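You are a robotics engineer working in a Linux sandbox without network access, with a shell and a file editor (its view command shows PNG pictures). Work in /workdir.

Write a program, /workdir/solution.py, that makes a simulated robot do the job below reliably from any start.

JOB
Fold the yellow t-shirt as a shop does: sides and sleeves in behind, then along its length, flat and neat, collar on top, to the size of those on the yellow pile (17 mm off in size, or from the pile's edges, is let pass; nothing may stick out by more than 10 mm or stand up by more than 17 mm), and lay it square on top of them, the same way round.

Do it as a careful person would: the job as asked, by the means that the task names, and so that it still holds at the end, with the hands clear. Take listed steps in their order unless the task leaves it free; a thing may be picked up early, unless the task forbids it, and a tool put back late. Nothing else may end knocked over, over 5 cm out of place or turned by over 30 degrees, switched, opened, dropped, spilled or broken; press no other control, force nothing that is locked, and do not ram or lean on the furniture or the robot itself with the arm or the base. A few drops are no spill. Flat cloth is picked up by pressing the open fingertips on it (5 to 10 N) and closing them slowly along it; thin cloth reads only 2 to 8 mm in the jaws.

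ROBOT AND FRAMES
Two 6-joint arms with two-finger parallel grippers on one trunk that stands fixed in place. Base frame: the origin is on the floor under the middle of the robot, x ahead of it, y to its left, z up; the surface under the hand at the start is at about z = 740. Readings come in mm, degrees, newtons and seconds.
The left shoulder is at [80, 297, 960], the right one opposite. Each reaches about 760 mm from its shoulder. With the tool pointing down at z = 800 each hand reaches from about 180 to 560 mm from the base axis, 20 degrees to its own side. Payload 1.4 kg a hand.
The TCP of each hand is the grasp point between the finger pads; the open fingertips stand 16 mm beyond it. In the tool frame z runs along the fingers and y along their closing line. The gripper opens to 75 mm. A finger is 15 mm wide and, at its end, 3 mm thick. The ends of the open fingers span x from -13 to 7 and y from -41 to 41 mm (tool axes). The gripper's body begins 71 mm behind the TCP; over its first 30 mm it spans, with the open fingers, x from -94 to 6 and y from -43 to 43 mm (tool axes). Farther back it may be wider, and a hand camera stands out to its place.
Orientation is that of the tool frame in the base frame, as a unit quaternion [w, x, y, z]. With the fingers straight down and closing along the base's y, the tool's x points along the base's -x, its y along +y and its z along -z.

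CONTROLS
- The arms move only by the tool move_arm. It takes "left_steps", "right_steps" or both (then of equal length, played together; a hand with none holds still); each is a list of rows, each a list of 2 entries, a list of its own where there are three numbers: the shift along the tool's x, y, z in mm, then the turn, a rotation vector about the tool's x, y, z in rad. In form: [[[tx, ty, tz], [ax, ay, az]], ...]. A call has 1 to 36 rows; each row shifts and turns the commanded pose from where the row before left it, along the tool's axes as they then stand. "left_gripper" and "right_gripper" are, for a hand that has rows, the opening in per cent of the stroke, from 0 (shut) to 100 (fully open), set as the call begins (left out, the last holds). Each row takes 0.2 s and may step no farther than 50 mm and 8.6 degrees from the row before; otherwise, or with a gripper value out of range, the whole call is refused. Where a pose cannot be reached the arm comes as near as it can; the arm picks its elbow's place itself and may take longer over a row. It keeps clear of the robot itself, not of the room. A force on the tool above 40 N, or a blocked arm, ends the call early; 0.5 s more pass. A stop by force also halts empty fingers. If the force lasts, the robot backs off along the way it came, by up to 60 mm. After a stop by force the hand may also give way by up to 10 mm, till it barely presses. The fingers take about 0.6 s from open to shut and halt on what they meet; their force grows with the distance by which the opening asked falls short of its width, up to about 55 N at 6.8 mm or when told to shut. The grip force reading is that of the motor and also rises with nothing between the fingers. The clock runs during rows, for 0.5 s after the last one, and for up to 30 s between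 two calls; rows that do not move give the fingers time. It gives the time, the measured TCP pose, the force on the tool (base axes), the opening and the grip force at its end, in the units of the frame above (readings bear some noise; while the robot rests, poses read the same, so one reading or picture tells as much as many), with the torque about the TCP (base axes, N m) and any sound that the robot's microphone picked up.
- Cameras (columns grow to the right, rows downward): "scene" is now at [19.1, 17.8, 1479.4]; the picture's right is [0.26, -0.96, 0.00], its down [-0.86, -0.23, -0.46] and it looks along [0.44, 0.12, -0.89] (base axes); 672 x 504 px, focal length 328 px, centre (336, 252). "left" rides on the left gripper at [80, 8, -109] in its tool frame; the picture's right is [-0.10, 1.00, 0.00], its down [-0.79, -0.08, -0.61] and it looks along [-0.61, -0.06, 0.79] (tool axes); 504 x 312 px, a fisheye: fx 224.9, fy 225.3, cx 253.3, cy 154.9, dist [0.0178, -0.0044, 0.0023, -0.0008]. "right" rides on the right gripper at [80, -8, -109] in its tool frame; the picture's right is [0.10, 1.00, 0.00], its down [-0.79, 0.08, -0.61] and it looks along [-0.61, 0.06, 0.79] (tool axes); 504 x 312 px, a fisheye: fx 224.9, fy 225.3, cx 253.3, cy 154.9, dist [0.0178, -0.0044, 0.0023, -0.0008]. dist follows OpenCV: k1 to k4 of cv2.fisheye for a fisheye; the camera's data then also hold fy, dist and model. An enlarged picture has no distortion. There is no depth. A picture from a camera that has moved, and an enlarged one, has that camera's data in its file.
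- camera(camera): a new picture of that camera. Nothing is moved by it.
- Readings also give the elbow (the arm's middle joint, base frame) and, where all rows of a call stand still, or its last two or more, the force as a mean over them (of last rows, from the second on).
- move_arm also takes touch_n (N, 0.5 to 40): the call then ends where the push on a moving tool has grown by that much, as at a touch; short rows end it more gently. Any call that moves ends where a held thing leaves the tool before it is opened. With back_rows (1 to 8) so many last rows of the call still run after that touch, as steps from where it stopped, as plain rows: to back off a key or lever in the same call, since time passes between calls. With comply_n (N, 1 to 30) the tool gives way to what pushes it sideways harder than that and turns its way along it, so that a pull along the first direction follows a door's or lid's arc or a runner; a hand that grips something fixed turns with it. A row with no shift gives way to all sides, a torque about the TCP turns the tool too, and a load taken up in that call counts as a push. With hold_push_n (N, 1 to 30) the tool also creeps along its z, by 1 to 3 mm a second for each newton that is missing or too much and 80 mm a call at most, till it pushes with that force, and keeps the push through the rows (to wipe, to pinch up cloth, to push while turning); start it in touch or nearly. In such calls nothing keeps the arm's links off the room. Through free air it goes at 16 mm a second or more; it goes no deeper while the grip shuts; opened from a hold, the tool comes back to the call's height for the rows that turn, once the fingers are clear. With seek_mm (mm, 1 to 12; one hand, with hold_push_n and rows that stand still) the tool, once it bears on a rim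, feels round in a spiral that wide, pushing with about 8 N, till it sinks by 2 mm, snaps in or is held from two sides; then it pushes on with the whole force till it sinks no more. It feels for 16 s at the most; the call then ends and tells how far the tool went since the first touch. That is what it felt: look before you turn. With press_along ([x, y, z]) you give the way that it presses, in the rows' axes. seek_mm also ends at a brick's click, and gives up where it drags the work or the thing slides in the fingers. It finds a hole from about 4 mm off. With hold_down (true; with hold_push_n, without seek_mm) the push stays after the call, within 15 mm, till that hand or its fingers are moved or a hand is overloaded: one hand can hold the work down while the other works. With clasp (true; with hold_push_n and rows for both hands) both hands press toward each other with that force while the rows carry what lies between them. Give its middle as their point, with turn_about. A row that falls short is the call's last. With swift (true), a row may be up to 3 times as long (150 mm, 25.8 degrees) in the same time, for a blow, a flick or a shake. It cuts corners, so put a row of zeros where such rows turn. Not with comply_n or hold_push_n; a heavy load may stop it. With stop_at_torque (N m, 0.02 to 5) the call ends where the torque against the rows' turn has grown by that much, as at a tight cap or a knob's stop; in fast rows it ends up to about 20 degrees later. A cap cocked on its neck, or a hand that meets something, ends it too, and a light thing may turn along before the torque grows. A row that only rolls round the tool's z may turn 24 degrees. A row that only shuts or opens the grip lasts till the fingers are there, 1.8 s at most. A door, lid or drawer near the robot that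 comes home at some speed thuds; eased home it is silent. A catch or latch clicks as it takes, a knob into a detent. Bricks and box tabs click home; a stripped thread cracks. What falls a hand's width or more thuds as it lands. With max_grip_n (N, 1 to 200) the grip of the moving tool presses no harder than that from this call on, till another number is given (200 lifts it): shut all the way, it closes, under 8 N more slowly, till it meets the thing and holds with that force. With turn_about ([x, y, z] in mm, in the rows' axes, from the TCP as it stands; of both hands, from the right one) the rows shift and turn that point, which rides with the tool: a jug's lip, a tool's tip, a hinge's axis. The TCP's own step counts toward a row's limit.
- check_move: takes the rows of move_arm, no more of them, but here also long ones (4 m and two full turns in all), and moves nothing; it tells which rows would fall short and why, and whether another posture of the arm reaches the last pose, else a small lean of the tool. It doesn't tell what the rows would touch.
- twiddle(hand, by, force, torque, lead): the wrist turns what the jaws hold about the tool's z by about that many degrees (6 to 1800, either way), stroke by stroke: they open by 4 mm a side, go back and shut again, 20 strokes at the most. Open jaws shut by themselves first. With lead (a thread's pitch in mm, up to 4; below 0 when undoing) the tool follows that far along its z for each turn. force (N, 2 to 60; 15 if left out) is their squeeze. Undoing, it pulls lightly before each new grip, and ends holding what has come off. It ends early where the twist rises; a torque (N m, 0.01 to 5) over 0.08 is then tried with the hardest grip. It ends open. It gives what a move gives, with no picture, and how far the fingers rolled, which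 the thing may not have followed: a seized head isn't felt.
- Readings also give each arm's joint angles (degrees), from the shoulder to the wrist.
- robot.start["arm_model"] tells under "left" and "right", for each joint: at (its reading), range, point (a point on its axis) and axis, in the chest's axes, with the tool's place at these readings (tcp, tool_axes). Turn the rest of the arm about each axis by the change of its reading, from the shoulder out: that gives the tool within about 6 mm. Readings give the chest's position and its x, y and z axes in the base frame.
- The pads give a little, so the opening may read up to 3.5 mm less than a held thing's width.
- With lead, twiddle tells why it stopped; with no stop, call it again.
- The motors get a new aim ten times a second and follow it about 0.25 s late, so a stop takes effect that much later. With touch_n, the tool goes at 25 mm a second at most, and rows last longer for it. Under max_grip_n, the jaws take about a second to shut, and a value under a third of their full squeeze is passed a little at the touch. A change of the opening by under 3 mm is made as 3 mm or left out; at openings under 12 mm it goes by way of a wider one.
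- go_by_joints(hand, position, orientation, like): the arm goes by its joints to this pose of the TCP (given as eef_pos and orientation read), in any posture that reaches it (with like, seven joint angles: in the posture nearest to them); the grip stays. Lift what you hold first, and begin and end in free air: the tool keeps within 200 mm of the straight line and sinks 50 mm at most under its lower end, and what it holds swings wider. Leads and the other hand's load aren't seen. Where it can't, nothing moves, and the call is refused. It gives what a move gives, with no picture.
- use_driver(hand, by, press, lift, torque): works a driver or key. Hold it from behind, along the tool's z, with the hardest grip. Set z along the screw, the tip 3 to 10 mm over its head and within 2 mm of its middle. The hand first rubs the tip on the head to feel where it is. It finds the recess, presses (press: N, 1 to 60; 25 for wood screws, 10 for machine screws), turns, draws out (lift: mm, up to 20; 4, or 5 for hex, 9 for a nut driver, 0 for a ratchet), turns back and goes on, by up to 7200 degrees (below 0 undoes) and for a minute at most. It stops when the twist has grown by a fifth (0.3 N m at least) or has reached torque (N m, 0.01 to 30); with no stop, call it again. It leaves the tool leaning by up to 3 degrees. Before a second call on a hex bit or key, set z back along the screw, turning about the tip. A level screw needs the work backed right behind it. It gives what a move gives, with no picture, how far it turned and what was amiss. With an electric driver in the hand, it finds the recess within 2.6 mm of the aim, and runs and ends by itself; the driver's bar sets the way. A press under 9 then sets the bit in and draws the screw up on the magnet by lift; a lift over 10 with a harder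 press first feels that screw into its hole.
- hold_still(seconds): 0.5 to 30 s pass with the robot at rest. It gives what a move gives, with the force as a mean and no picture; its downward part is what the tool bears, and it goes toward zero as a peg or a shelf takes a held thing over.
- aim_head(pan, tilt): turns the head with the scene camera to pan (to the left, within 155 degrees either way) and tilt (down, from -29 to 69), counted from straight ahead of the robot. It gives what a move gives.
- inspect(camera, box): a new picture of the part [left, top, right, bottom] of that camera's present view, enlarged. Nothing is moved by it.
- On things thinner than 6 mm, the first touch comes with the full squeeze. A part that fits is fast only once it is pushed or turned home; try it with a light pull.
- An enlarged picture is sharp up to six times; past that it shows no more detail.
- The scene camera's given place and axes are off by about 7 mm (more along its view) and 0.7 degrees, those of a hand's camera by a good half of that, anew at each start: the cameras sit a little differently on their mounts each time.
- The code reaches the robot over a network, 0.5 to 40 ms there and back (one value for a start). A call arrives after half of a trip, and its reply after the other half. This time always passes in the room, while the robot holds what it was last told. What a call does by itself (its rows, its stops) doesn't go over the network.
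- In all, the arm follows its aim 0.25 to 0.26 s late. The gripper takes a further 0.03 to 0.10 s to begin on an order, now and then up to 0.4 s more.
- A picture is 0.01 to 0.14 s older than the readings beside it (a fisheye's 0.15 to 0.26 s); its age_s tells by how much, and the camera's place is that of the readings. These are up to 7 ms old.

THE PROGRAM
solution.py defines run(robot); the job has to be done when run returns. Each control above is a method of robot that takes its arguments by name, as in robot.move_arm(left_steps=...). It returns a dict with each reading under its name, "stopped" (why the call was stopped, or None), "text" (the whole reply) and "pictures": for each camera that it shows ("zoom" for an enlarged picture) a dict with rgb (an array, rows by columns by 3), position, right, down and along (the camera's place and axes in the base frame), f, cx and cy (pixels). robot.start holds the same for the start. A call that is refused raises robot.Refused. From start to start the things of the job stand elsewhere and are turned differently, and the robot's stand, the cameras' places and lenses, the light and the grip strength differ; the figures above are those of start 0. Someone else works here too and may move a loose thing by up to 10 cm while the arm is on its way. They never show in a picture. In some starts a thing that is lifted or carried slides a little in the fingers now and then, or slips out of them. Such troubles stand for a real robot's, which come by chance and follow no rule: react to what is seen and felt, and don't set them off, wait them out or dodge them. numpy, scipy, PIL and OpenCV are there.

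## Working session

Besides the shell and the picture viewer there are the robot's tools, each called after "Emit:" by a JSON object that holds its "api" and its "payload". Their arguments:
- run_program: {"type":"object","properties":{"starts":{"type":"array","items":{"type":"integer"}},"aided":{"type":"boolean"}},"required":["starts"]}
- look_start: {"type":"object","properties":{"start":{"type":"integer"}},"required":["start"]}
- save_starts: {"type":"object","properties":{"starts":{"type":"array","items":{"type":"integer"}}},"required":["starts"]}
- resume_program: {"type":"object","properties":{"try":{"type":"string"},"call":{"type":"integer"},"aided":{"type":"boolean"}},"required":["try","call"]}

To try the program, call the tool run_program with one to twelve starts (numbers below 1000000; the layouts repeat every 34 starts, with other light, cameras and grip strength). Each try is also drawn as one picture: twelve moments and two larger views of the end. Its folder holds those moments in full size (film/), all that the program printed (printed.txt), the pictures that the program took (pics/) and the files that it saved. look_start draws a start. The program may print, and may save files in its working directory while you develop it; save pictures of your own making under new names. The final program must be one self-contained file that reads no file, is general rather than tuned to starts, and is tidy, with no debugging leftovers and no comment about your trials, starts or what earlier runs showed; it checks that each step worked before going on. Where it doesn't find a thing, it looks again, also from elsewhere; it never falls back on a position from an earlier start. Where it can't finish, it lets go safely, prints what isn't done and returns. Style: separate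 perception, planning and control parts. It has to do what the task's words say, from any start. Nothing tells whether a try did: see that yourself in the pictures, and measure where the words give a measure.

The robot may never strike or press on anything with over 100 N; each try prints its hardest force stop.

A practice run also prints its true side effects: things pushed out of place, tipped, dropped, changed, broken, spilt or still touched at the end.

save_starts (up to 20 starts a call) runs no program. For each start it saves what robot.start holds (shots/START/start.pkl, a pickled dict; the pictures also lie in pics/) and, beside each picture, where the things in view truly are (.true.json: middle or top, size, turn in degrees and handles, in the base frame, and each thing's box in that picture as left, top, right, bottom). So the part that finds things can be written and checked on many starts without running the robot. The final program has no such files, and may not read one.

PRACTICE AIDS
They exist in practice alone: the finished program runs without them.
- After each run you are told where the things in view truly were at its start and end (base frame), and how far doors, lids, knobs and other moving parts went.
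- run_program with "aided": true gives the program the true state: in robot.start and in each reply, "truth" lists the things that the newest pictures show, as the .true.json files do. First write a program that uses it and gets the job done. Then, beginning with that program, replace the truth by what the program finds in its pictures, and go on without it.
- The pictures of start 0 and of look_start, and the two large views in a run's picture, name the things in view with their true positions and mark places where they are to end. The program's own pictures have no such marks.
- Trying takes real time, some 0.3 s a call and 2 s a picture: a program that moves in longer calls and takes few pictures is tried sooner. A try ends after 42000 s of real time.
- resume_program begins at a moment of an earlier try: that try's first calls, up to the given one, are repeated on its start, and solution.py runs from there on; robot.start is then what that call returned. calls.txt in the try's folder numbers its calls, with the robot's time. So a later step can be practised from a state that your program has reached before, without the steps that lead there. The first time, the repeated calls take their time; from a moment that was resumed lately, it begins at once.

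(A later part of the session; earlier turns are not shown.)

View /tmp/a.png

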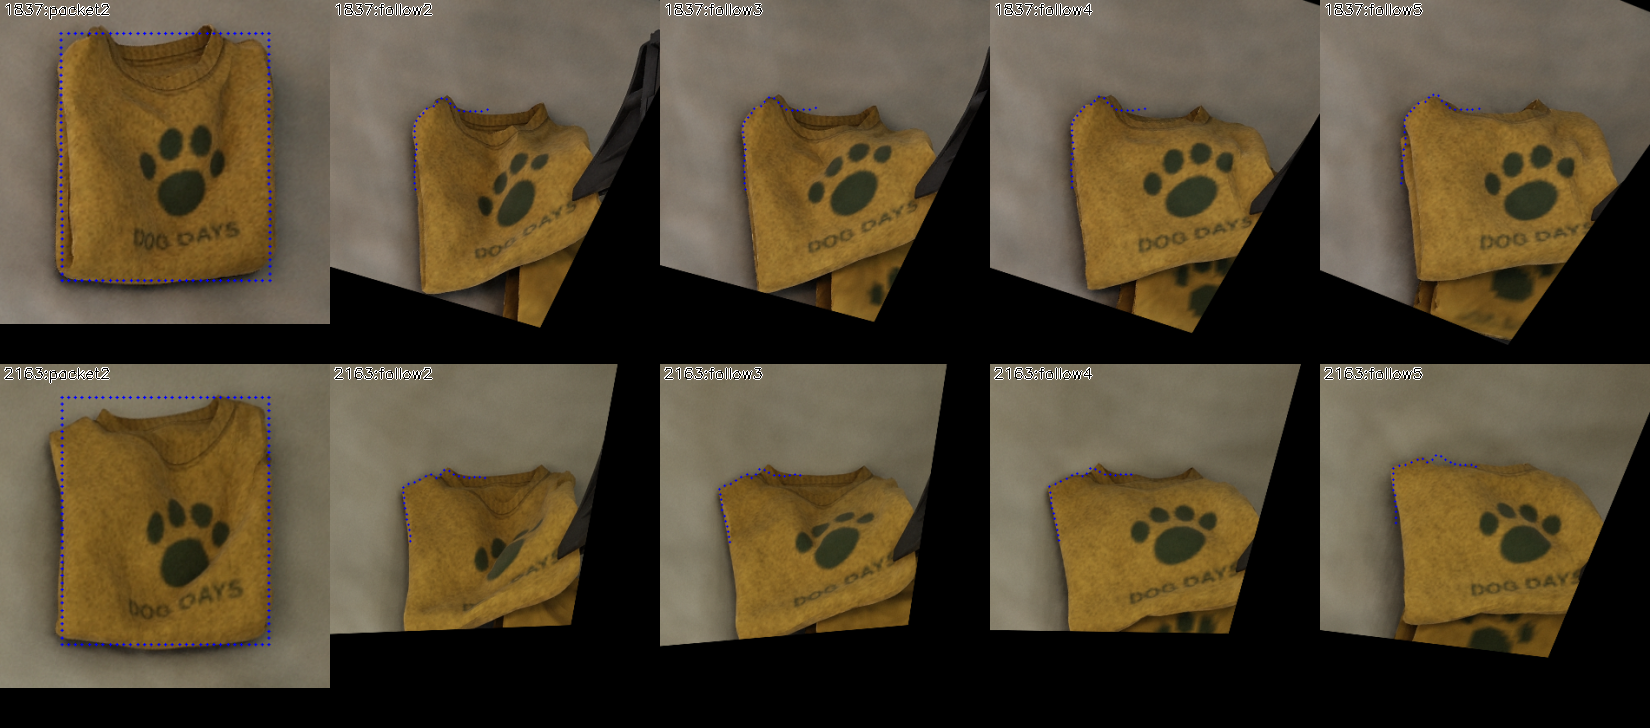

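```bash
cd /workdir/dev; wc -l f*.py; cat f1.py
```

```text
   651 f1.py
   651 f1_030.py
   651 f1_031.py
   202 f2.py
   521 f3.py
   504 f3_030.py
   518 f3_031.py
   160 f3_old.py
   476 f4.py
   477 f4_030.py
   476 f4_031.py
   181 f5.py
   180 f5_030.py
   181 f5_031.py
    54 fake.py
    75 fake2.py
    25 fit1.py
    26 fit2.py
    22 fit3.py
    14 fit4.py
    21 fit5.py
    30 fit6.py
    23 fit7.py
    18 fit8.py
    22 fit9.py
  6159 total
"""Folds the yellow t-shirt as a shop does and lays it square on the pile.

The shirt is turned, laid on its face with one side folded in, folded on the other side and along its length, and then
drawn onto the pile and squared up. Lengths are in mm and angles in degrees; joint angles and rotation vectors are in
radians. The parts of this file: geometry, perception, planning (arms, cloth), control, and the job itself.
"""
import contextlib
import copy
from dataclasses import astuple, dataclass, replace

import cv2
import numpy as np
from scipy import ndimage
from scipy.optimize import least_squares
from scipy.spatial import cKDTree
from scipy.spatial.transform import Rotation as Rot


class Setback(Exception):
    """A step has gone wrong; another look and another try may mend it."""


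# ---------------------------------------------------------------- geometry

def wrap(degrees):
    return (degrees + 180) % 360 - 180


def direction(degrees):
    return np.array([np.cos(np.radians(degrees)), np.sin(np.radians(degrees))])


def bearing(way):
    return np.degrees(np.arctan2(way[..., 1], way[..., 0]))


def rotated(point, degrees):
    return point[0] * direction(degrees) + point[1] * direction(degrees + 90)


def rectangle(u0, u1, half_width):
    return np.array([(u0, half_width), (u0, -half_width), (u1, -half_width), (u1, half_width)], float)


def mirrored(half):
    """The whole outline from its left half, which ends on the middle line."""
    return np.vstack([half, np.array(half[-2::-1]) * (1, -1)])


def along_outline(outline, spacing):
    return np.vstack([np.linspace(a, b, max(1, int(np.linalg.norm(b - a) / spacing)), endpoint=False)
                      for a, b in zip(outline, np.roll(outline, -1, 0))])


def signed_area(ring):
    return (ring[:, 0] * np.roll(ring[:, 1], -1) - ring[:, 1] * np.roll(ring[:, 0], -1)).sum() / 2


def outward_normals(ring, reach):
    tangent = np.roll(ring, -reach, 0) - np.roll(ring, reach, 0)
    tangent /= np.linalg.norm(tangent, axis=1, keepdims=True) + 1e-9
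    return np.sign(signed_area(ring)) * tangent[:, ::-1] * (1, -1)


def line_fit(x, y):
    """Slope and offset of a line through the points, little swayed by bumps."""
    fit = np.polyfit(x, y, 1)
    for _ in range(5):
        fit = np.polyfit(x, y, 1, w=1 / np.hypot(1, (y - np.polyval(fit, x)) / 3))
    return fit


class Frame:
    """A shirt's place on the table: u runs toward the collar from the middle of the other end, v to the left."""

    def __init__(self, origin, angle):
        self.origin, self.angle = np.array(origin, float), float(angle)
        self.u, self.v = direction(angle), direction(angle + 90)

    @classmethod
    def through(cls, point, xy, angle):
        """The frame at this angle whose point (u, v) lies at xy."""
        return cls(xy - rotated(point, angle), angle)

    def at(self, u, v):
        return self.origin + np.multiply.outer(u, self.u) + np.multiply.outer(v, self.v)

    def put(self, points):
        return self.at(*np.moveaxis(np.asarray(points, float), -1, 0))

    def local(self, xy):
        return (np.asarray(xy) - self.origin) @ np.array([self.u, self.v]).T

    def moved(self, shift, turn=0.0, about=(0, 0)):
        """The frame with its point `about` shifted along u and v, and turned about that point."""
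        return Frame.through(about, self.put(np.add(about, shift)), self.angle + turn)


TABLE_Z = 740.0
PLATE = np.array([[-120.0, -415.0, 820.0], [163.0, 415.0, 882.0]])      # the box that carries the arms

OPEN_MIDDLE = (216.0, 0.0)
OPEN_OUTLINE = mirrored([(0, 164.5), (259, 165), (261, 169), (251, 195), (252, 204), (330, 256), (339, 255), (363, 216),
                         (388, 170), (406, 127), (430, 65), (442, 53), (433, 42), (428, 22), (427, 0)])
FIRST_FOLD = np.array([(0.0, 96.0), (418.0, 99.0)])        # its line, on the shirt lying face down
FLAPPED_OUTLINE = np.vstack([FIRST_FOLD, OPEN_OUTLINE[OPEN_OUTLINE[:, 1] < 80]])

FOLDED_LENGTH, FOLDED_WIDTH = 229.0, 189.0
FOLDED_MIDDLE = (112.0, 0.0)
PILE_OUTLINE = mirrored([(1, 50), (9, 85), (25, 91), (200, 91), (204, 88), (213, 62), (221, 50), (214, 38), (210, 0)])
PILE_MIDDLE = (113.0, 0.0)
PILE_TOP_Z, PILE_RIM_Z = 782.0, 768.0       # where cloth comes to lie on the pile, and where its outline is widest
PRINT_HEIGHT = 22.0                         # of the folded shirt's print over what the shirt lies on


# ---------------------------------------------------------------- perception

class Camera:
    """A picture with its lens and its pose in the base frame."""

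    def __init__(self, picture):
        self.rgb = picture["rgb"]
        self.position = np.array(picture["position"], float)
        axes = np.array([picture["right"], picture["down"], picture["along"]], float).T
        self.axes = Rot.from_matrix(axes).as_matrix()
        self.focal = np.array([picture["f"], picture.get("fy", picture["f"])], float)
        self.centre = np.array([picture["cx"], picture["cy"]], float) - 0.5
        self.dist = np.array(picture["dist"]) if picture.get("model") == "fisheye" else None

    def moved(self, change, pivot):
        """The camera shifted by change[:3] and turned by the rotation vector change[3:] about the pivot."""
        other, turn = copy.copy(self), Rot.from_rotvec(change[3:]).as_matrix()
        other.position = pivot + turn @ (self.position - pivot) + change[:3]
        other.axes = turn @ self.axes
        return other

    def _bend(self, angle):
        return 1 + sum(k * angle ** (2 * i + 2) for i, k in enumerate(self.dist))

    def project(self, points):
        local = (np.asarray(points, float) - self.position) @ self.axes
        if self.dist is None:
            return self.centre + self.focal * local[..., :2] / local[..., 2:]
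        radius = np.linalg.norm(local[..., :2], axis=-1, keepdims=True) + 1e-9
        angle = np.arctan2(radius, local[..., 2:])
        return self.centre + self.focal * local[..., :2] / radius * angle * self._bend(angle)

    def pixels(self, xy, z):
        return self.project(np.concatenate([xy, np.full_like(xy[..., :1], z)], -1)).astype(np.float32)

    def local_rays(self, pixels):
        flat = (np.asarray(pixels, float) - self.centre) / self.focal
        if self.dist is None:
            rays = np.concatenate([flat, np.ones_like(flat[..., :1])], -1)
            return rays / np.linalg.norm(rays, axis=-1, keepdims=True)
        angle = radius = np.linalg.norm(flat, axis=-1, keepdims=True) + 1e-9
        for _ in range(5):
            angle = radius / self._bend(angle)
        return np.concatenate([flat / radius * np.sin(angle), np.cos(angle)], -1)

    def hit(self, local_rays, z):
        """Where rays meet the level plane at height z."""
        rays = local_rays @ self.axes.T
        return self.position[:2] + rays[:, :2] * ((z - self.position[2]) / np.minimum(rays[:, 2], -0.02))[:, None]

    def seen_at(self, xy, z, plane):
        """Where points at height z appear in a view from above that is drawn for the height of the plane."""
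        foot, height = self.position[:2], self.position[2]
        return foot + (xy - foot) * (height - plane) / (height - z)


class Grid:
    """The cells of a view from above: rows run against x, columns against y."""

    X, Y, CELL = (960, 60), (700, -760), 1.5

    def __init__(self):
        x, y = np.arange(*self.X, -self.CELL), np.arange(*self.Y, -self.CELL)
        self.xy = np.stack(np.meshgrid(x, y, indexing="ij"), -1)

    def index(self, xy):
        """(column, row) of base-frame points."""
        return (self.xy[0, 0] - xy)[..., ::-1] / self.CELL

    def point(self, index):
        return self.xy[0, 0] - self.CELL * np.asarray(index, float)[..., ::-1]

    def fill(self, polygon):
        mask = np.zeros(self.xy.shape[:2], np.uint8)
        cv2.fillPoly(mask, [np.round(self.index(polygon) * 16).astype(np.int32)], 1, shift=4)
        return mask > 0

    def sample(self, image, xy):
        at = self.index(xy)
        return ndimage.map_coordinates(image, [at[..., 1], at[..., 0]], order=1, mode="nearest")

    def area(self, mask):
        return mask.sum() * self.CELL ** 2

    def contour(self, mask):
        contours, _ = cv2.findContours(mask.astype(np.uint8), cv2.RETR_EXTERNAL, cv2.CHAIN_APPROX_NONE)
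        return self.point(max(contours, key=len)[:, 0])

    def distance(self, mask):
        """The signed distance to the edge of the mask, below zero inside."""
        mask = mask.astype(np.uint8)
        outside = cv2.distanceTransform(1 - mask, cv2.DIST_L2, cv2.DIST_MASK_PRECISE)
        inside = cv2.distanceTransform(mask, cv2.DIST_L2, cv2.DIST_MASK_PRECISE)
        return cv2.GaussianBlur((outside - inside + mask - 0.5) * self.CELL, (0, 0), 1.0)


GRID = Grid()


def linear_light(rgb, blur):
    """The logarithm of each colour's light with the tone curve undone, so that sun and shade differ by a constant."""
    level = cv2.GaussianBlur(rgb.astype(np.float32), (0, 0), blur)
    return np.log((level + 6) / (268 - level))


def yellowness(rgb):
    light = linear_light(rgb, 0.8)
    return light[..., 1] - light[..., 2]


def brightness(rgb, blur=0.8):
    return cv2.GaussianBlur(rgb.max(2).astype(np.float32), (0, 0), blur)


def cloth_level(values):
    """The yellowness half way between the table's and the cloth's."""
    level = 0.8
    for _ in range(3):
        if min((values > level).sum(), (values < level).sum()) < 50:
            break
        level = (np.median(values[values > level]) + np.median(values[values < level])) / 2
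    return float(np.clip(level, 0.55, 1.15))


def ink(rgb):
    """1 on the shirt's print, which is darker and less red than the cloth round it; 0 on cloth, table and robot."""
    light = linear_light(rgb, 1.0)
    red, yellow = light[..., 0] - light[..., 1], light[..., 1] - light[..., 2]
    cloth = (yellow > 0.8) & (light[..., 0] > -1.15)
    if not cloth.any():
        return np.zeros_like(red)
    pale = np.clip((np.median(red[cloth]) - red - 0.15) / 0.3, 0, 1)
    coloured = np.clip((yellow - 0.2 * np.median(yellow[cloth])) / 0.1, 0, 1)
    return pale * coloured * (light[..., 1] < np.percentile(light[..., 1][cloth], 80))


def edge_rays(camera):
    """Rays (camera axes) down to the places where cloth meets table, leaving out the dark robot."""
    yellow, bright = yellowness(camera.rgb), brightness(camera.rgb)
    level = cloth_level(yellow[bright > 70])
    cloth = yellow > level
    if not (cloth & (bright > 70)).any():
        return np.zeros((0, 3))
    usable = ~ndimage.binary_dilation(bright < 0.5 * np.percentile(bright[cloth & (bright > 70)], 25), iterations=4)
    pixels = []
    for axis, (a, b) in enumerate(((np.s_[:, :-1], np.s_[:, 1:]), (np.s_[:-1], np.s_[1:]))):
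        rows, columns = np.nonzero((cloth[a] != cloth[b]) & usable[a])
        found = np.c_[columns, rows].astype(float)
        first, second = yellow[a][rows, columns], yellow[b][rows, columns]
        found[:, axis] += (level - first) / (second - first)
        pixels.append(found)
    rays = camera.local_rays(np.vstack(pixels))
    return rays[rays @ camera.axes[2] < -0.15]


def register(camera, field, z, prior, pivot):
    """Move the camera till the cloth edges that it sees lie on those of the distance field.

    Gives the move, its covariance, and which edge points then agree.
    """
    rays = edge_rays(camera)
    rays = rays[np.abs(GRID.sample(field, camera.hit(rays, z))) < 80]
    rays = rays[::max(1, len(rays) // 500)]
    change, belief = np.zeros(6), np.linalg.inv(prior)
    if len(rays) < 30:
        return change, prior, np.zeros(1, bool)

    def gaps(move):
        return GRID.sample(field, camera.moved(move, pivot).hit(rays, z))

    for width in (40, 30, 20, 14, 10, 7, 5, 4, 3, 2.5, 2, 2, 2):
        gap = gaps(change)
        slope = np.array([(gaps(change + step) - gap) / step.sum() for step in np.diag([0.3] * 3 + [0.001] * 3)]).T
        noise = np.maximum(np.linalg.norm(slope[:, 3:], axis=1) / camera.focal[0], 1.0)
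        weight = 1 / (1 + (gap / noise / width) ** 2) ** 2 / (2 * noise * width) ** 2
        normal = slope.T @ (weight[:, None] * slope) + belief
        change = change - np.linalg.solve(normal, slope.T @ (weight * gap) + belief @ change)
    return change, np.linalg.inv(normal), np.abs(gap) < 2.5 * noise


def fingertip_pixel(camera, expected):
    """The point of the dark finger near the expected pixel, or None where it doesn't stand out."""
    left, top = np.round(expected).astype(int) - 24
    window = brightness(camera.rgb, 0.7)[top:top + 60, left:left + 49]
    finger, ground = np.percentile(window[-15:], 10), np.percentile(window[:8], 10)
    labels, _ = ndimage.label(window < (finger + ground) / 2)
    if ground < 1.7 * finger + 10 or not labels[-1].any():
        return None
    rows, columns = np.nonzero(labels == np.bincount(labels[-1])[1:].argmax() + 1)
    point = rows <= rows.min() + 2
    if rows.min() < 3 or point.sum() > 24:
        return None
    return np.array([columns[point].mean() + left, rows.min() + top])


class View:
    """A picture (of the polygon) redrawn from above, as if all that it shows lay at height z."""

    def __init__(self, camera, z, polygon=None):
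        self.camera, self.z, self.polygon, self.pixels = camera, z, polygon, camera.pixels(GRID.xy, z)
        self.seen = self.render(np.ones(camera.rgb.shape[:2], np.float32)) > 0.999
        yellow = self.render(yellowness(camera.rgb))
        colour = cv2.GaussianBlur(self.render(camera.rgb.astype(np.float32)), (0, 0), 2)
        lit = colour.max(2) > 45
        cloth = (yellow > cloth_level(yellow[lit])) & lit & (colour[..., 1] > 0.56 * colour[..., 0])
        self.cloth = ndimage.binary_fill_holes(ndimage.binary_opening(cloth, iterations=2))

    def render(self, image):
        return cv2.remap(image, self.pixels, None, cv2.INTER_LINEAR)

    def patch(self, polygon, where=True):
        """The patch of cloth that covers most of the polygon; empty if there is none."""
        labels, _ = ndimage.label(self.cloth & where)
        counts = np.bincount(labels[GRID.fill(polygon)], minlength=2)[1:]
        return (labels == counts.argmax() + 1) & (counts.max() > 500)

    def shows_all_of(self, mask):
        return self.seen[ndimage.binary_dilation(mask, iterations=3)].all()


def match_outline(evidence, outline, angles):
    """The frame in which the outline holds most of the evidence and has least of it around."""
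    step, size, middle = 4, 60, (outline[:, 0].max() / 2, 0)
    coarse = cv2.resize(evidence.astype(np.float32), None, fx=1 / step, fy=1 / step, interpolation=cv2.INTER_AREA)
< truncated lines 367-424 >
...       cells = self._cells(frame, u, v).T
        return v[cells.any(1)], end * np.where(cells[cells.any(1)], end * u, -np.inf).max(1)


class SpreadShirt(Shirt):
    """A shirt lying wide. Its outline is bent smoothly onto the cloth's edge, to tell where each point has got to."""

    KNOTS = np.array([(u, v) for u in (0, 110, 220, 330, 440) for v in (-260, -130, 0, 130, 260)], float)
    FREEDOM = np.r_[40, 25, 25, [9] * len(KNOTS)]

    def __init__(self, stage, view, mask, guess):
        super().__init__(stage, view, mask)
        self.guess, self.weights = guess, np.zeros((len(self.FREEDOM), 2))
        points, edge = along_outline(stage.outline, 5), guess.local(GRID.contour(mask))
        edge, edge_normals, basis = edge[::3], outward_normals(edge, 4)[::3], self._basis(points)
        for width in (30, 30, 20, 20, 14, 10, 10, 7, 7, 5, 5, 4, 4):
            bent = points + basis @ self.weights
            normals = outward_normals(bent, 1)
            ours, theirs = np.c_[bent, width * normals], np.c_[edge, width * edge_normals]
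            i = np.r_[np.arange(len(bent)), cKDTree(ours).query(theirs)[1]]
            j = np.r_[cKDTree(theirs).query(ours)[1], np.arange(len(edge))]
            gaps = np.linalg.norm(edge[j] - bent[i], axis=1)
            trust = 1 / (1 + (gaps / width) ** 2) / width
            ways = np.vstack([normals[i], 0.15 * normals[i, ::-1] * (1, -1)]) * np.tile(trust, 2)[:, None]
            rows = (np.tile(basis[i], (2, 1))[:, :, None] * ways[:, None]).reshape(len(ways), -1)
            wanted = (np.tile(edge[j] - points[i], (2, 1)) * ways).sum(1)
            self.weights = np.linalg.solve(rows.T @ rows + 4 * np.eye(rows.shape[1]), rows.T @ wanted).reshape(-1, 2)
        self.fits = (gaps < 8).mean() > 0.72 and np.abs(self.weights[1:]).max() < 3.5
        hem, collar = self.at((0, 0)), self.at((430, 0))
        self.frame = Frame(hem, guess.angle + wrap(bearing(collar - hem) - guess.angle))
        note(f"{stage.name}: shift {guess.local(hem)} {self.frame.angle - guess.angle:.1f} share {(gaps < 8).mean():.2f} strain {np.abs(self.weights[1:]).max():.1f} at {self.frame.put(OPEN_MIDDLE)} {self.frame.angle:.1f}")
        keep(stage.name, view, self.frame, [self.at(along_outline(stage.outline, 10))])

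    def _basis(self, points):
        bumps = np.exp(-((points[..., None, :] - self.KNOTS) ** 2).sum(-1) / (2 * 110 ** 2))
        return np.concatenate([np.ones_like(points[..., :1]), (points - (220, 0)) / 200, bumps], -1) * self.FREEDOM

    def at(self, points):
        points = np.asarray(points, float)
        return self.guess.put(points + self._basis(points) @ self.weights)


class FoldedShirt(Shirt):
    """A shirt with both sides folded in: its frame runs along them."""

    def __init__(self, stage, view, mask, guess):
        super().__init__(stage, view, mask)
        length = stage.outline[:, 0].max()
        frame = Frame.through((length / 2, 0), GRID.xy[mask].mean(0), guess.angle)
        for _ in range(3):
            slope, offset = np.mean([line_fit(*self.side_edge(frame, side, (20, length - 45))) for side in (1, -1)], 0)
            frame = frame.moved((0, offset), np.degrees(np.arctan(slope)))
            frame = frame.moved((np.median(self.end_edge(frame, -1, (-70, 70))[1]), 0))
        self.frame = Frame(frame.origin, wrap(frame.angle))
        self.sides = {side: self.side_edge(frame, side, (10, length - 35)) for side in (1, -1)}
        self.collar_end = self.end_edge(frame, 1, (-85, 85))
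        self.length = np.percentile(self.collar_end[1], 95)
        self.width = np.median(self.sides[1][1]) - np.median(self.sides[-1][1])
        self.fits = abs(self.length - length) < 50 and abs(self.width - FOLDED_WIDTH) < 40
        ring = frame.local(GRID.contour(mask))
        self.rim = np.c_[ring, outward_normals(ring, 5)][::2]
        note(f"{stage.name}: at {frame.origin} {frame.angle:.1f} shift {guess.local(frame.origin)} {frame.angle - guess.angle:.1f} left {self.sides[1][1][::int(length / 10)]} right {self.sides[-1][1][::int(length / 10)]} end {self.length:.0f} width {self.width:.0f} {self.collar_end[1][::17]}")
        keep(stage.name, view, frame, [frame.put(stage.outline)], z=view.z, u=(-40, length + 30), v=(-150, 150))

    def side_at(self, side, u):
        return float(np.interp(u, *self.sides[side]))


class Packet(FoldedShirt):
    """The fully folded shirt. Where its edges don't stand out, it is followed by its print."""

    PRINT_U, PRINT_V = (6, 170), (-57, 58)

    def __init__(self, stage, view, mask, guess):
        super().__init__(stage, view, mask, guess)
        # A thick thing seen at a slant looks larger than it is; two heights together leave its true outline.
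        self.field = GRID.distance(mask & View(view.camera, view.z - 4).cloth & View(view.camera, view.z + 4).cloth)
        self.template = self._print(view.camera, ink(view.camera.rgb), self.frame, TABLE_Z + PRINT_HEIGHT, 0)

    def _print(self, camera, image, frame, z, margin):
        u, v = (np.arange(a - margin, b + margin, GRID.CELL) for a, b in (self.PRINT_U, self.PRINT_V))
        pixels = camera.pixels(frame.at(*np.meshgrid(u, v, indexing="ij")), z)
        return cv2.GaussianBlur(cv2.remap(image, pixels, None, cv2.INTER_LINEAR), (0, 0), 1.2)

    def find_print(self, camera, guess, reach=45, turn=24):
        """The shirt's frame on the pile as its print tells it, or None."""
        image, found = ink(camera.rgb), []
        for angle in np.arange(-turn, turn + 1, 1.5):
            frame = guess.moved((0, 0), angle, FOLDED_MIDDLE)
            seen = self._print(camera, image, frame, PILE_TOP_Z + PRINT_HEIGHT, reach)
            scores = np.nan_to_num(cv2.matchTemplate(seen, self.template, cv2.TM_CCOEFF_NORMED))
            _, score, _, place = cv2.minMaxLoc(scores)
            found.append((score, frame.angle, *frame.put(np.array(place[::-1]) * GRID.CELL - reach + FOLDED_MIDDLE)))
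        found = np.array(found)
        _, angle, *middle = np.average(found, 0, np.exp((found[:, 0] - found[:, 0].max()) / 0.015))
        note(f"  print {guess.local(middle) - FOLDED_MIDDLE} {angle - guess.angle:.1f} score {found[:, 0].max():.2f}")
        return Frame.through(FOLDED_MIDDLE, middle, angle) if found[:, 0].max() > 0.45 else None

    def find_on_pile(self, camera, bare, guess):
        """The shirt's frame on the pile, seen from above, or None. `bare` is the distance field of the pile alone.

        The print gives a first idea; then the outlines of shirt and pile together have to make the one that is seen.
        """
        printed = self.find_print(camera, guess)
        if printed is None:
            return None
        rays = edge_rays(camera)
        heights = np.interp(printed.local(camera.hit(rays, PILE_TOP_Z + 12))[:, 0], (150, 215), (PRINT_HEIGHT - 2, 7))
        edge = printed.local(camera.hit(rays, PILE_TOP_Z + heights)) - FOLDED_MIDDLE
        to_pile = GRID.sample(bare, camera.hit(rays, PILE_RIM_Z))
        near = np.nonzero((np.minimum(to_pile, GRID.sample(self.field, self.frame.put(edge + FOLDED_MIDDLE))) < 25)
                          & (to_pile > -8))[0]
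        if len(near) < 100:
            return printed
        edge, to_pile = edge[near[::len(near) // 100]], to_pile[near[::len(near) // 100]]
        steps = np.arange(-20, 21, 2.0)
        moves = np.stack(np.meshgrid(steps, steps, steps[::2] / 2), -1).reshape(-1, 3)
        (u, v), (cos, sin) = np.moveaxis(edge - moves[:, None, :2], -1, 0), direction(moves[:, 2:])
        points = np.stack([u * cos + v * sin, v * cos - u * sin], -1)
        gaps = np.minimum(GRID.sample(self.field, self.frame.put(points + FOLDED_MIDDLE)), to_pile)
        costs = 12 * np.log1p((gaps / 4) ** 2).mean(1) + ((moves / (7, 7, 4)) ** 2).sum(1) / 2
        move = np.average(moves, 0, np.exp(costs.min() - costs))
        note(f"  union {move} cost {costs.min():.1f} overhang {np.percentile(to_pile, [50, 90, 98])}")
        return printed.moved(move[:2], move[2], FOLDED_MIDDLE)


@dataclass(eq=False)
class Stage:
    """A stage of the folding: the shirt's outline, the height at which it shows, and how it is measured."""
    name: str
    outline: np.ndarray
    z: float
    kind: type


OPEN = Stage("open", OPEN_OUTLINE, TABLE_Z + 2, SpreadShirt)
FLAPPED = Stage("folded on one side", FLAPPED_OUTLINE, TABLE_Z + 2, SpreadShirt)
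STRIP = Stage("folded on both sides", rectangle(0, 430, FOLDED_WIDTH / 2), TABLE_Z + 6, FoldedShirt)
PACKET = Stage("folded", rectangle(0, 225, FOLDED_WIDTH / 2), TABLE_Z + 14, Packet)


def follow_edges(view, mask, rim, guess, reach, turn):
    """The frame in which the rim (u, v, outward normal) lies on the cloth's edge, or None. The robot may hide some."""
    bright = view.render(brightness(view.camera.rgb, 1.0))
    dark = ndimage.binary_dilation(bright < 0.5 * np.percentile(bright[mask], 25), iterations=3) & ~mask
    field, dark, points, normals = GRID.distance(mask), dark.astype(np.float32), rim[:, :2], rim[:, 2:]

    def place(x):
        return guess.moved(x[:2], x[2], points.mean(0))

    def gaps(x):
        hidden = GRID.sample(dark, place(x).put(points + 5 * normals)) > 0.5
        return np.where(hidden, 4.0, GRID.sample(field, place(x).put(points)))

    def fit(x, width):
        return least_squares(gaps, x, loss="cauchy", f_scale=width, x_scale=[1, 1, 0.6], max_nfev=15)

    shifts = (-0.6 * reach, 0, 0.6 * reach)
    starts = sorted(((du, dv, angle) for du in shifts for dv in shifts for angle in (-turn / 2, turn / 2)),
                    key=lambda x: np.minimum(np.abs(gaps(x)), 25).sum())
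    x = fit(min((fit(x, 6) for x in starts[:3]), key=lambda result: result.cost).x, 2.5).x
    note(f"  edges {x} share {(np.abs(gaps(x)) < 3.5).mean():.2f}")
    sound = (np.abs(gaps(x)) < 3.5).mean() > 0.35 and np.hypot(*x[:2]) < 1.6 * reach and abs(x[2]) < 2 * turn
    return place(x) if sound else None


class Eyes:
    """Finds the shirt and the pile with the scene camera."""

    AIMS = ((-10, 60), (-24, 64), (4, 56), (-10, 60))      # of the head: pan and tilt

    def __init__(self, robot):
        self.robot, self.scene, self.pile, self.pile_view = robot, None, None, None
        self.alarmed = False

    def close_up(self, polygon, z):
        """An enlarged picture of the polygon."""
        pixels, size = self.scene.pixels(polygon, z), np.array(self.scene.rgb.shape[1::-1])
        half = min((np.ptp(pixels, axis=0) / size).max(), 1) * size / 2
        middle = np.clip((pixels.max(0) + pixels.min(0)) / 2, half, size - half)
        box = [int(x) for x in np.r_[middle - half, middle + half]]
        return Camera(self.robot.inspect(camera="scene", box=box)["pictures"]["zoom"])

    def _view(self, polygon, z):
        return View(self.close_up(polygon, z), z, polygon)

    def _off_pile(self):
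        return True if self.pile is None else ~GRID.fill(self.pile.put(rectangle(-14, 234, 106)))

    def glimpse(self, stage, guess):
        """The patch of cloth that lies where the shirt is guessed to be."""
        around = rectangle(-60, stage.outline[:, 0].max() + 60, 300 if stage.kind is SpreadShirt else 200)
        view = self._view(guess.put(around), stage.z)
        return Shirt(stage, view, view.patch(guess.put(stage.outline), self._off_pile()))

    def _measure(self, stage, guess):
        """The shirt near the guess, if it lies there as it should at this stage; else None."""
        seen = self.glimpse(stage, guess)
        fullness = GRID.area(seen.mask) / abs(signed_area(stage.outline))
        note(f"  area {fullness:.2f} whole {seen.view.shows_all_of(seen.mask)}")
        if not (0.72 < fullness < 1.25 and seen.view.shows_all_of(seen.mask)):
            return None
        shirt = stage.kind(stage, seen.view, seen.mask, guess)
        return shirt if shirt.fits else None

    def search(self, stages):
        """Look all over the table for the pile, and for the shirt at one of the (stage, angles)."""
        for pan, tilt in self.AIMS:
            self.robot.aim_head(pan=pan, tilt=tilt)
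            self.scene = Camera(self.robot.camera(camera="scene")["pictures"]["scene"])
            for stage, angles in stages:
                rough = match_outline((View(self.scene, stage.z).cloth & self._off_pile()) - 0.5, stage.outline, angles)
                pile = find_pile(View(self.scene, PILE_RIM_Z), rough.put(stage.outline))
                note(f"SEARCH {stage.name} aim {pan} rough {rough.origin} {rough.angle:.0f} pile {pile and (pile.put(PILE_MIDDLE), round(pile.angle, 1))}")
                self.pile = pile or self.pile
                shirt = self.pile and self._measure(stage, rough)
                if shirt:
                    return shirt
        raise Setback("the shirt can't be found lying flat" if self.pile else "the pile can't be found")

    def find(self, places):
        """The shirt at one of the (stage, frame), or wherever else it has got to."""
        for stage, frame in places:
            shirt = self._measure(stage, frame)
            if shirt:
                return shirt
        return self.search([(stage, frame.angle + np.arange(-40, 41, 4)) for stage, frame in places])

    def measure_pile(self, packet):
        """Look closely at the pile. Gives False if it isn't where it was, after searching for it."""
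        self.pile_view = self._view(self.pile.put(rectangle(-120, 350, 220)), PILE_RIM_Z)
        pile = find_pile(self.pile_view, packet.frame.put(rectangle(0, packet.length, packet.width / 2 + 5)))
        note(f"PILE {pile and (pile.put((108, 0)), round(pile.angle, 1))}")
        if pile is None:
            self.search([(PACKET, [packet.frame.angle])])
        self.pile = pile or self.pile
        return pile is not None

    def check_unmoved(self, view):
        """Make sure that no cloth has come to lie where the view showed none. Twice in a row, it is only the light."""
        bare = view.seen & GRID.fill(view.polygon) & (GRID.distance(view.cloth) > 8)
        new = ndimage.binary_opening(self._view(view.polygon, view.z).cloth & bare, iterations=2)
        note(f"  new cloth {GRID.area(new):.0f}")
        self.alarmed = GRID.area(new) > 1500 and not self.alarmed
        if self.alarmed:
            raise Setback("something on the table has been moved")

    def follow(self, shirt, part, guess, reach, turn):
        """The frame of a folded shirt that is being pulled, from a part of its rim that is on the table; or None."""
        rim = shirt.rim[part(*shirt.rim[:, :2].T)]
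        view = self._view(guess.put(rim[:, :2].mean(0) + rectangle(-160, 160, 160)), shirt.stage.z)
        mask = view.patch(guess.put(rim[:, :2].mean(0) + rectangle(-50, 50, 50)))
        found = follow_edges(view, mask, rim, guess, reach, turn) if mask.any() else None
        keep("follow", view, guess, [(found or guess).put(rim[i:i + 1, :2]) for i in range(0, len(rim), 2)], z=view.z, u=(-90, 330), v=(-190, 190))
        return found
```

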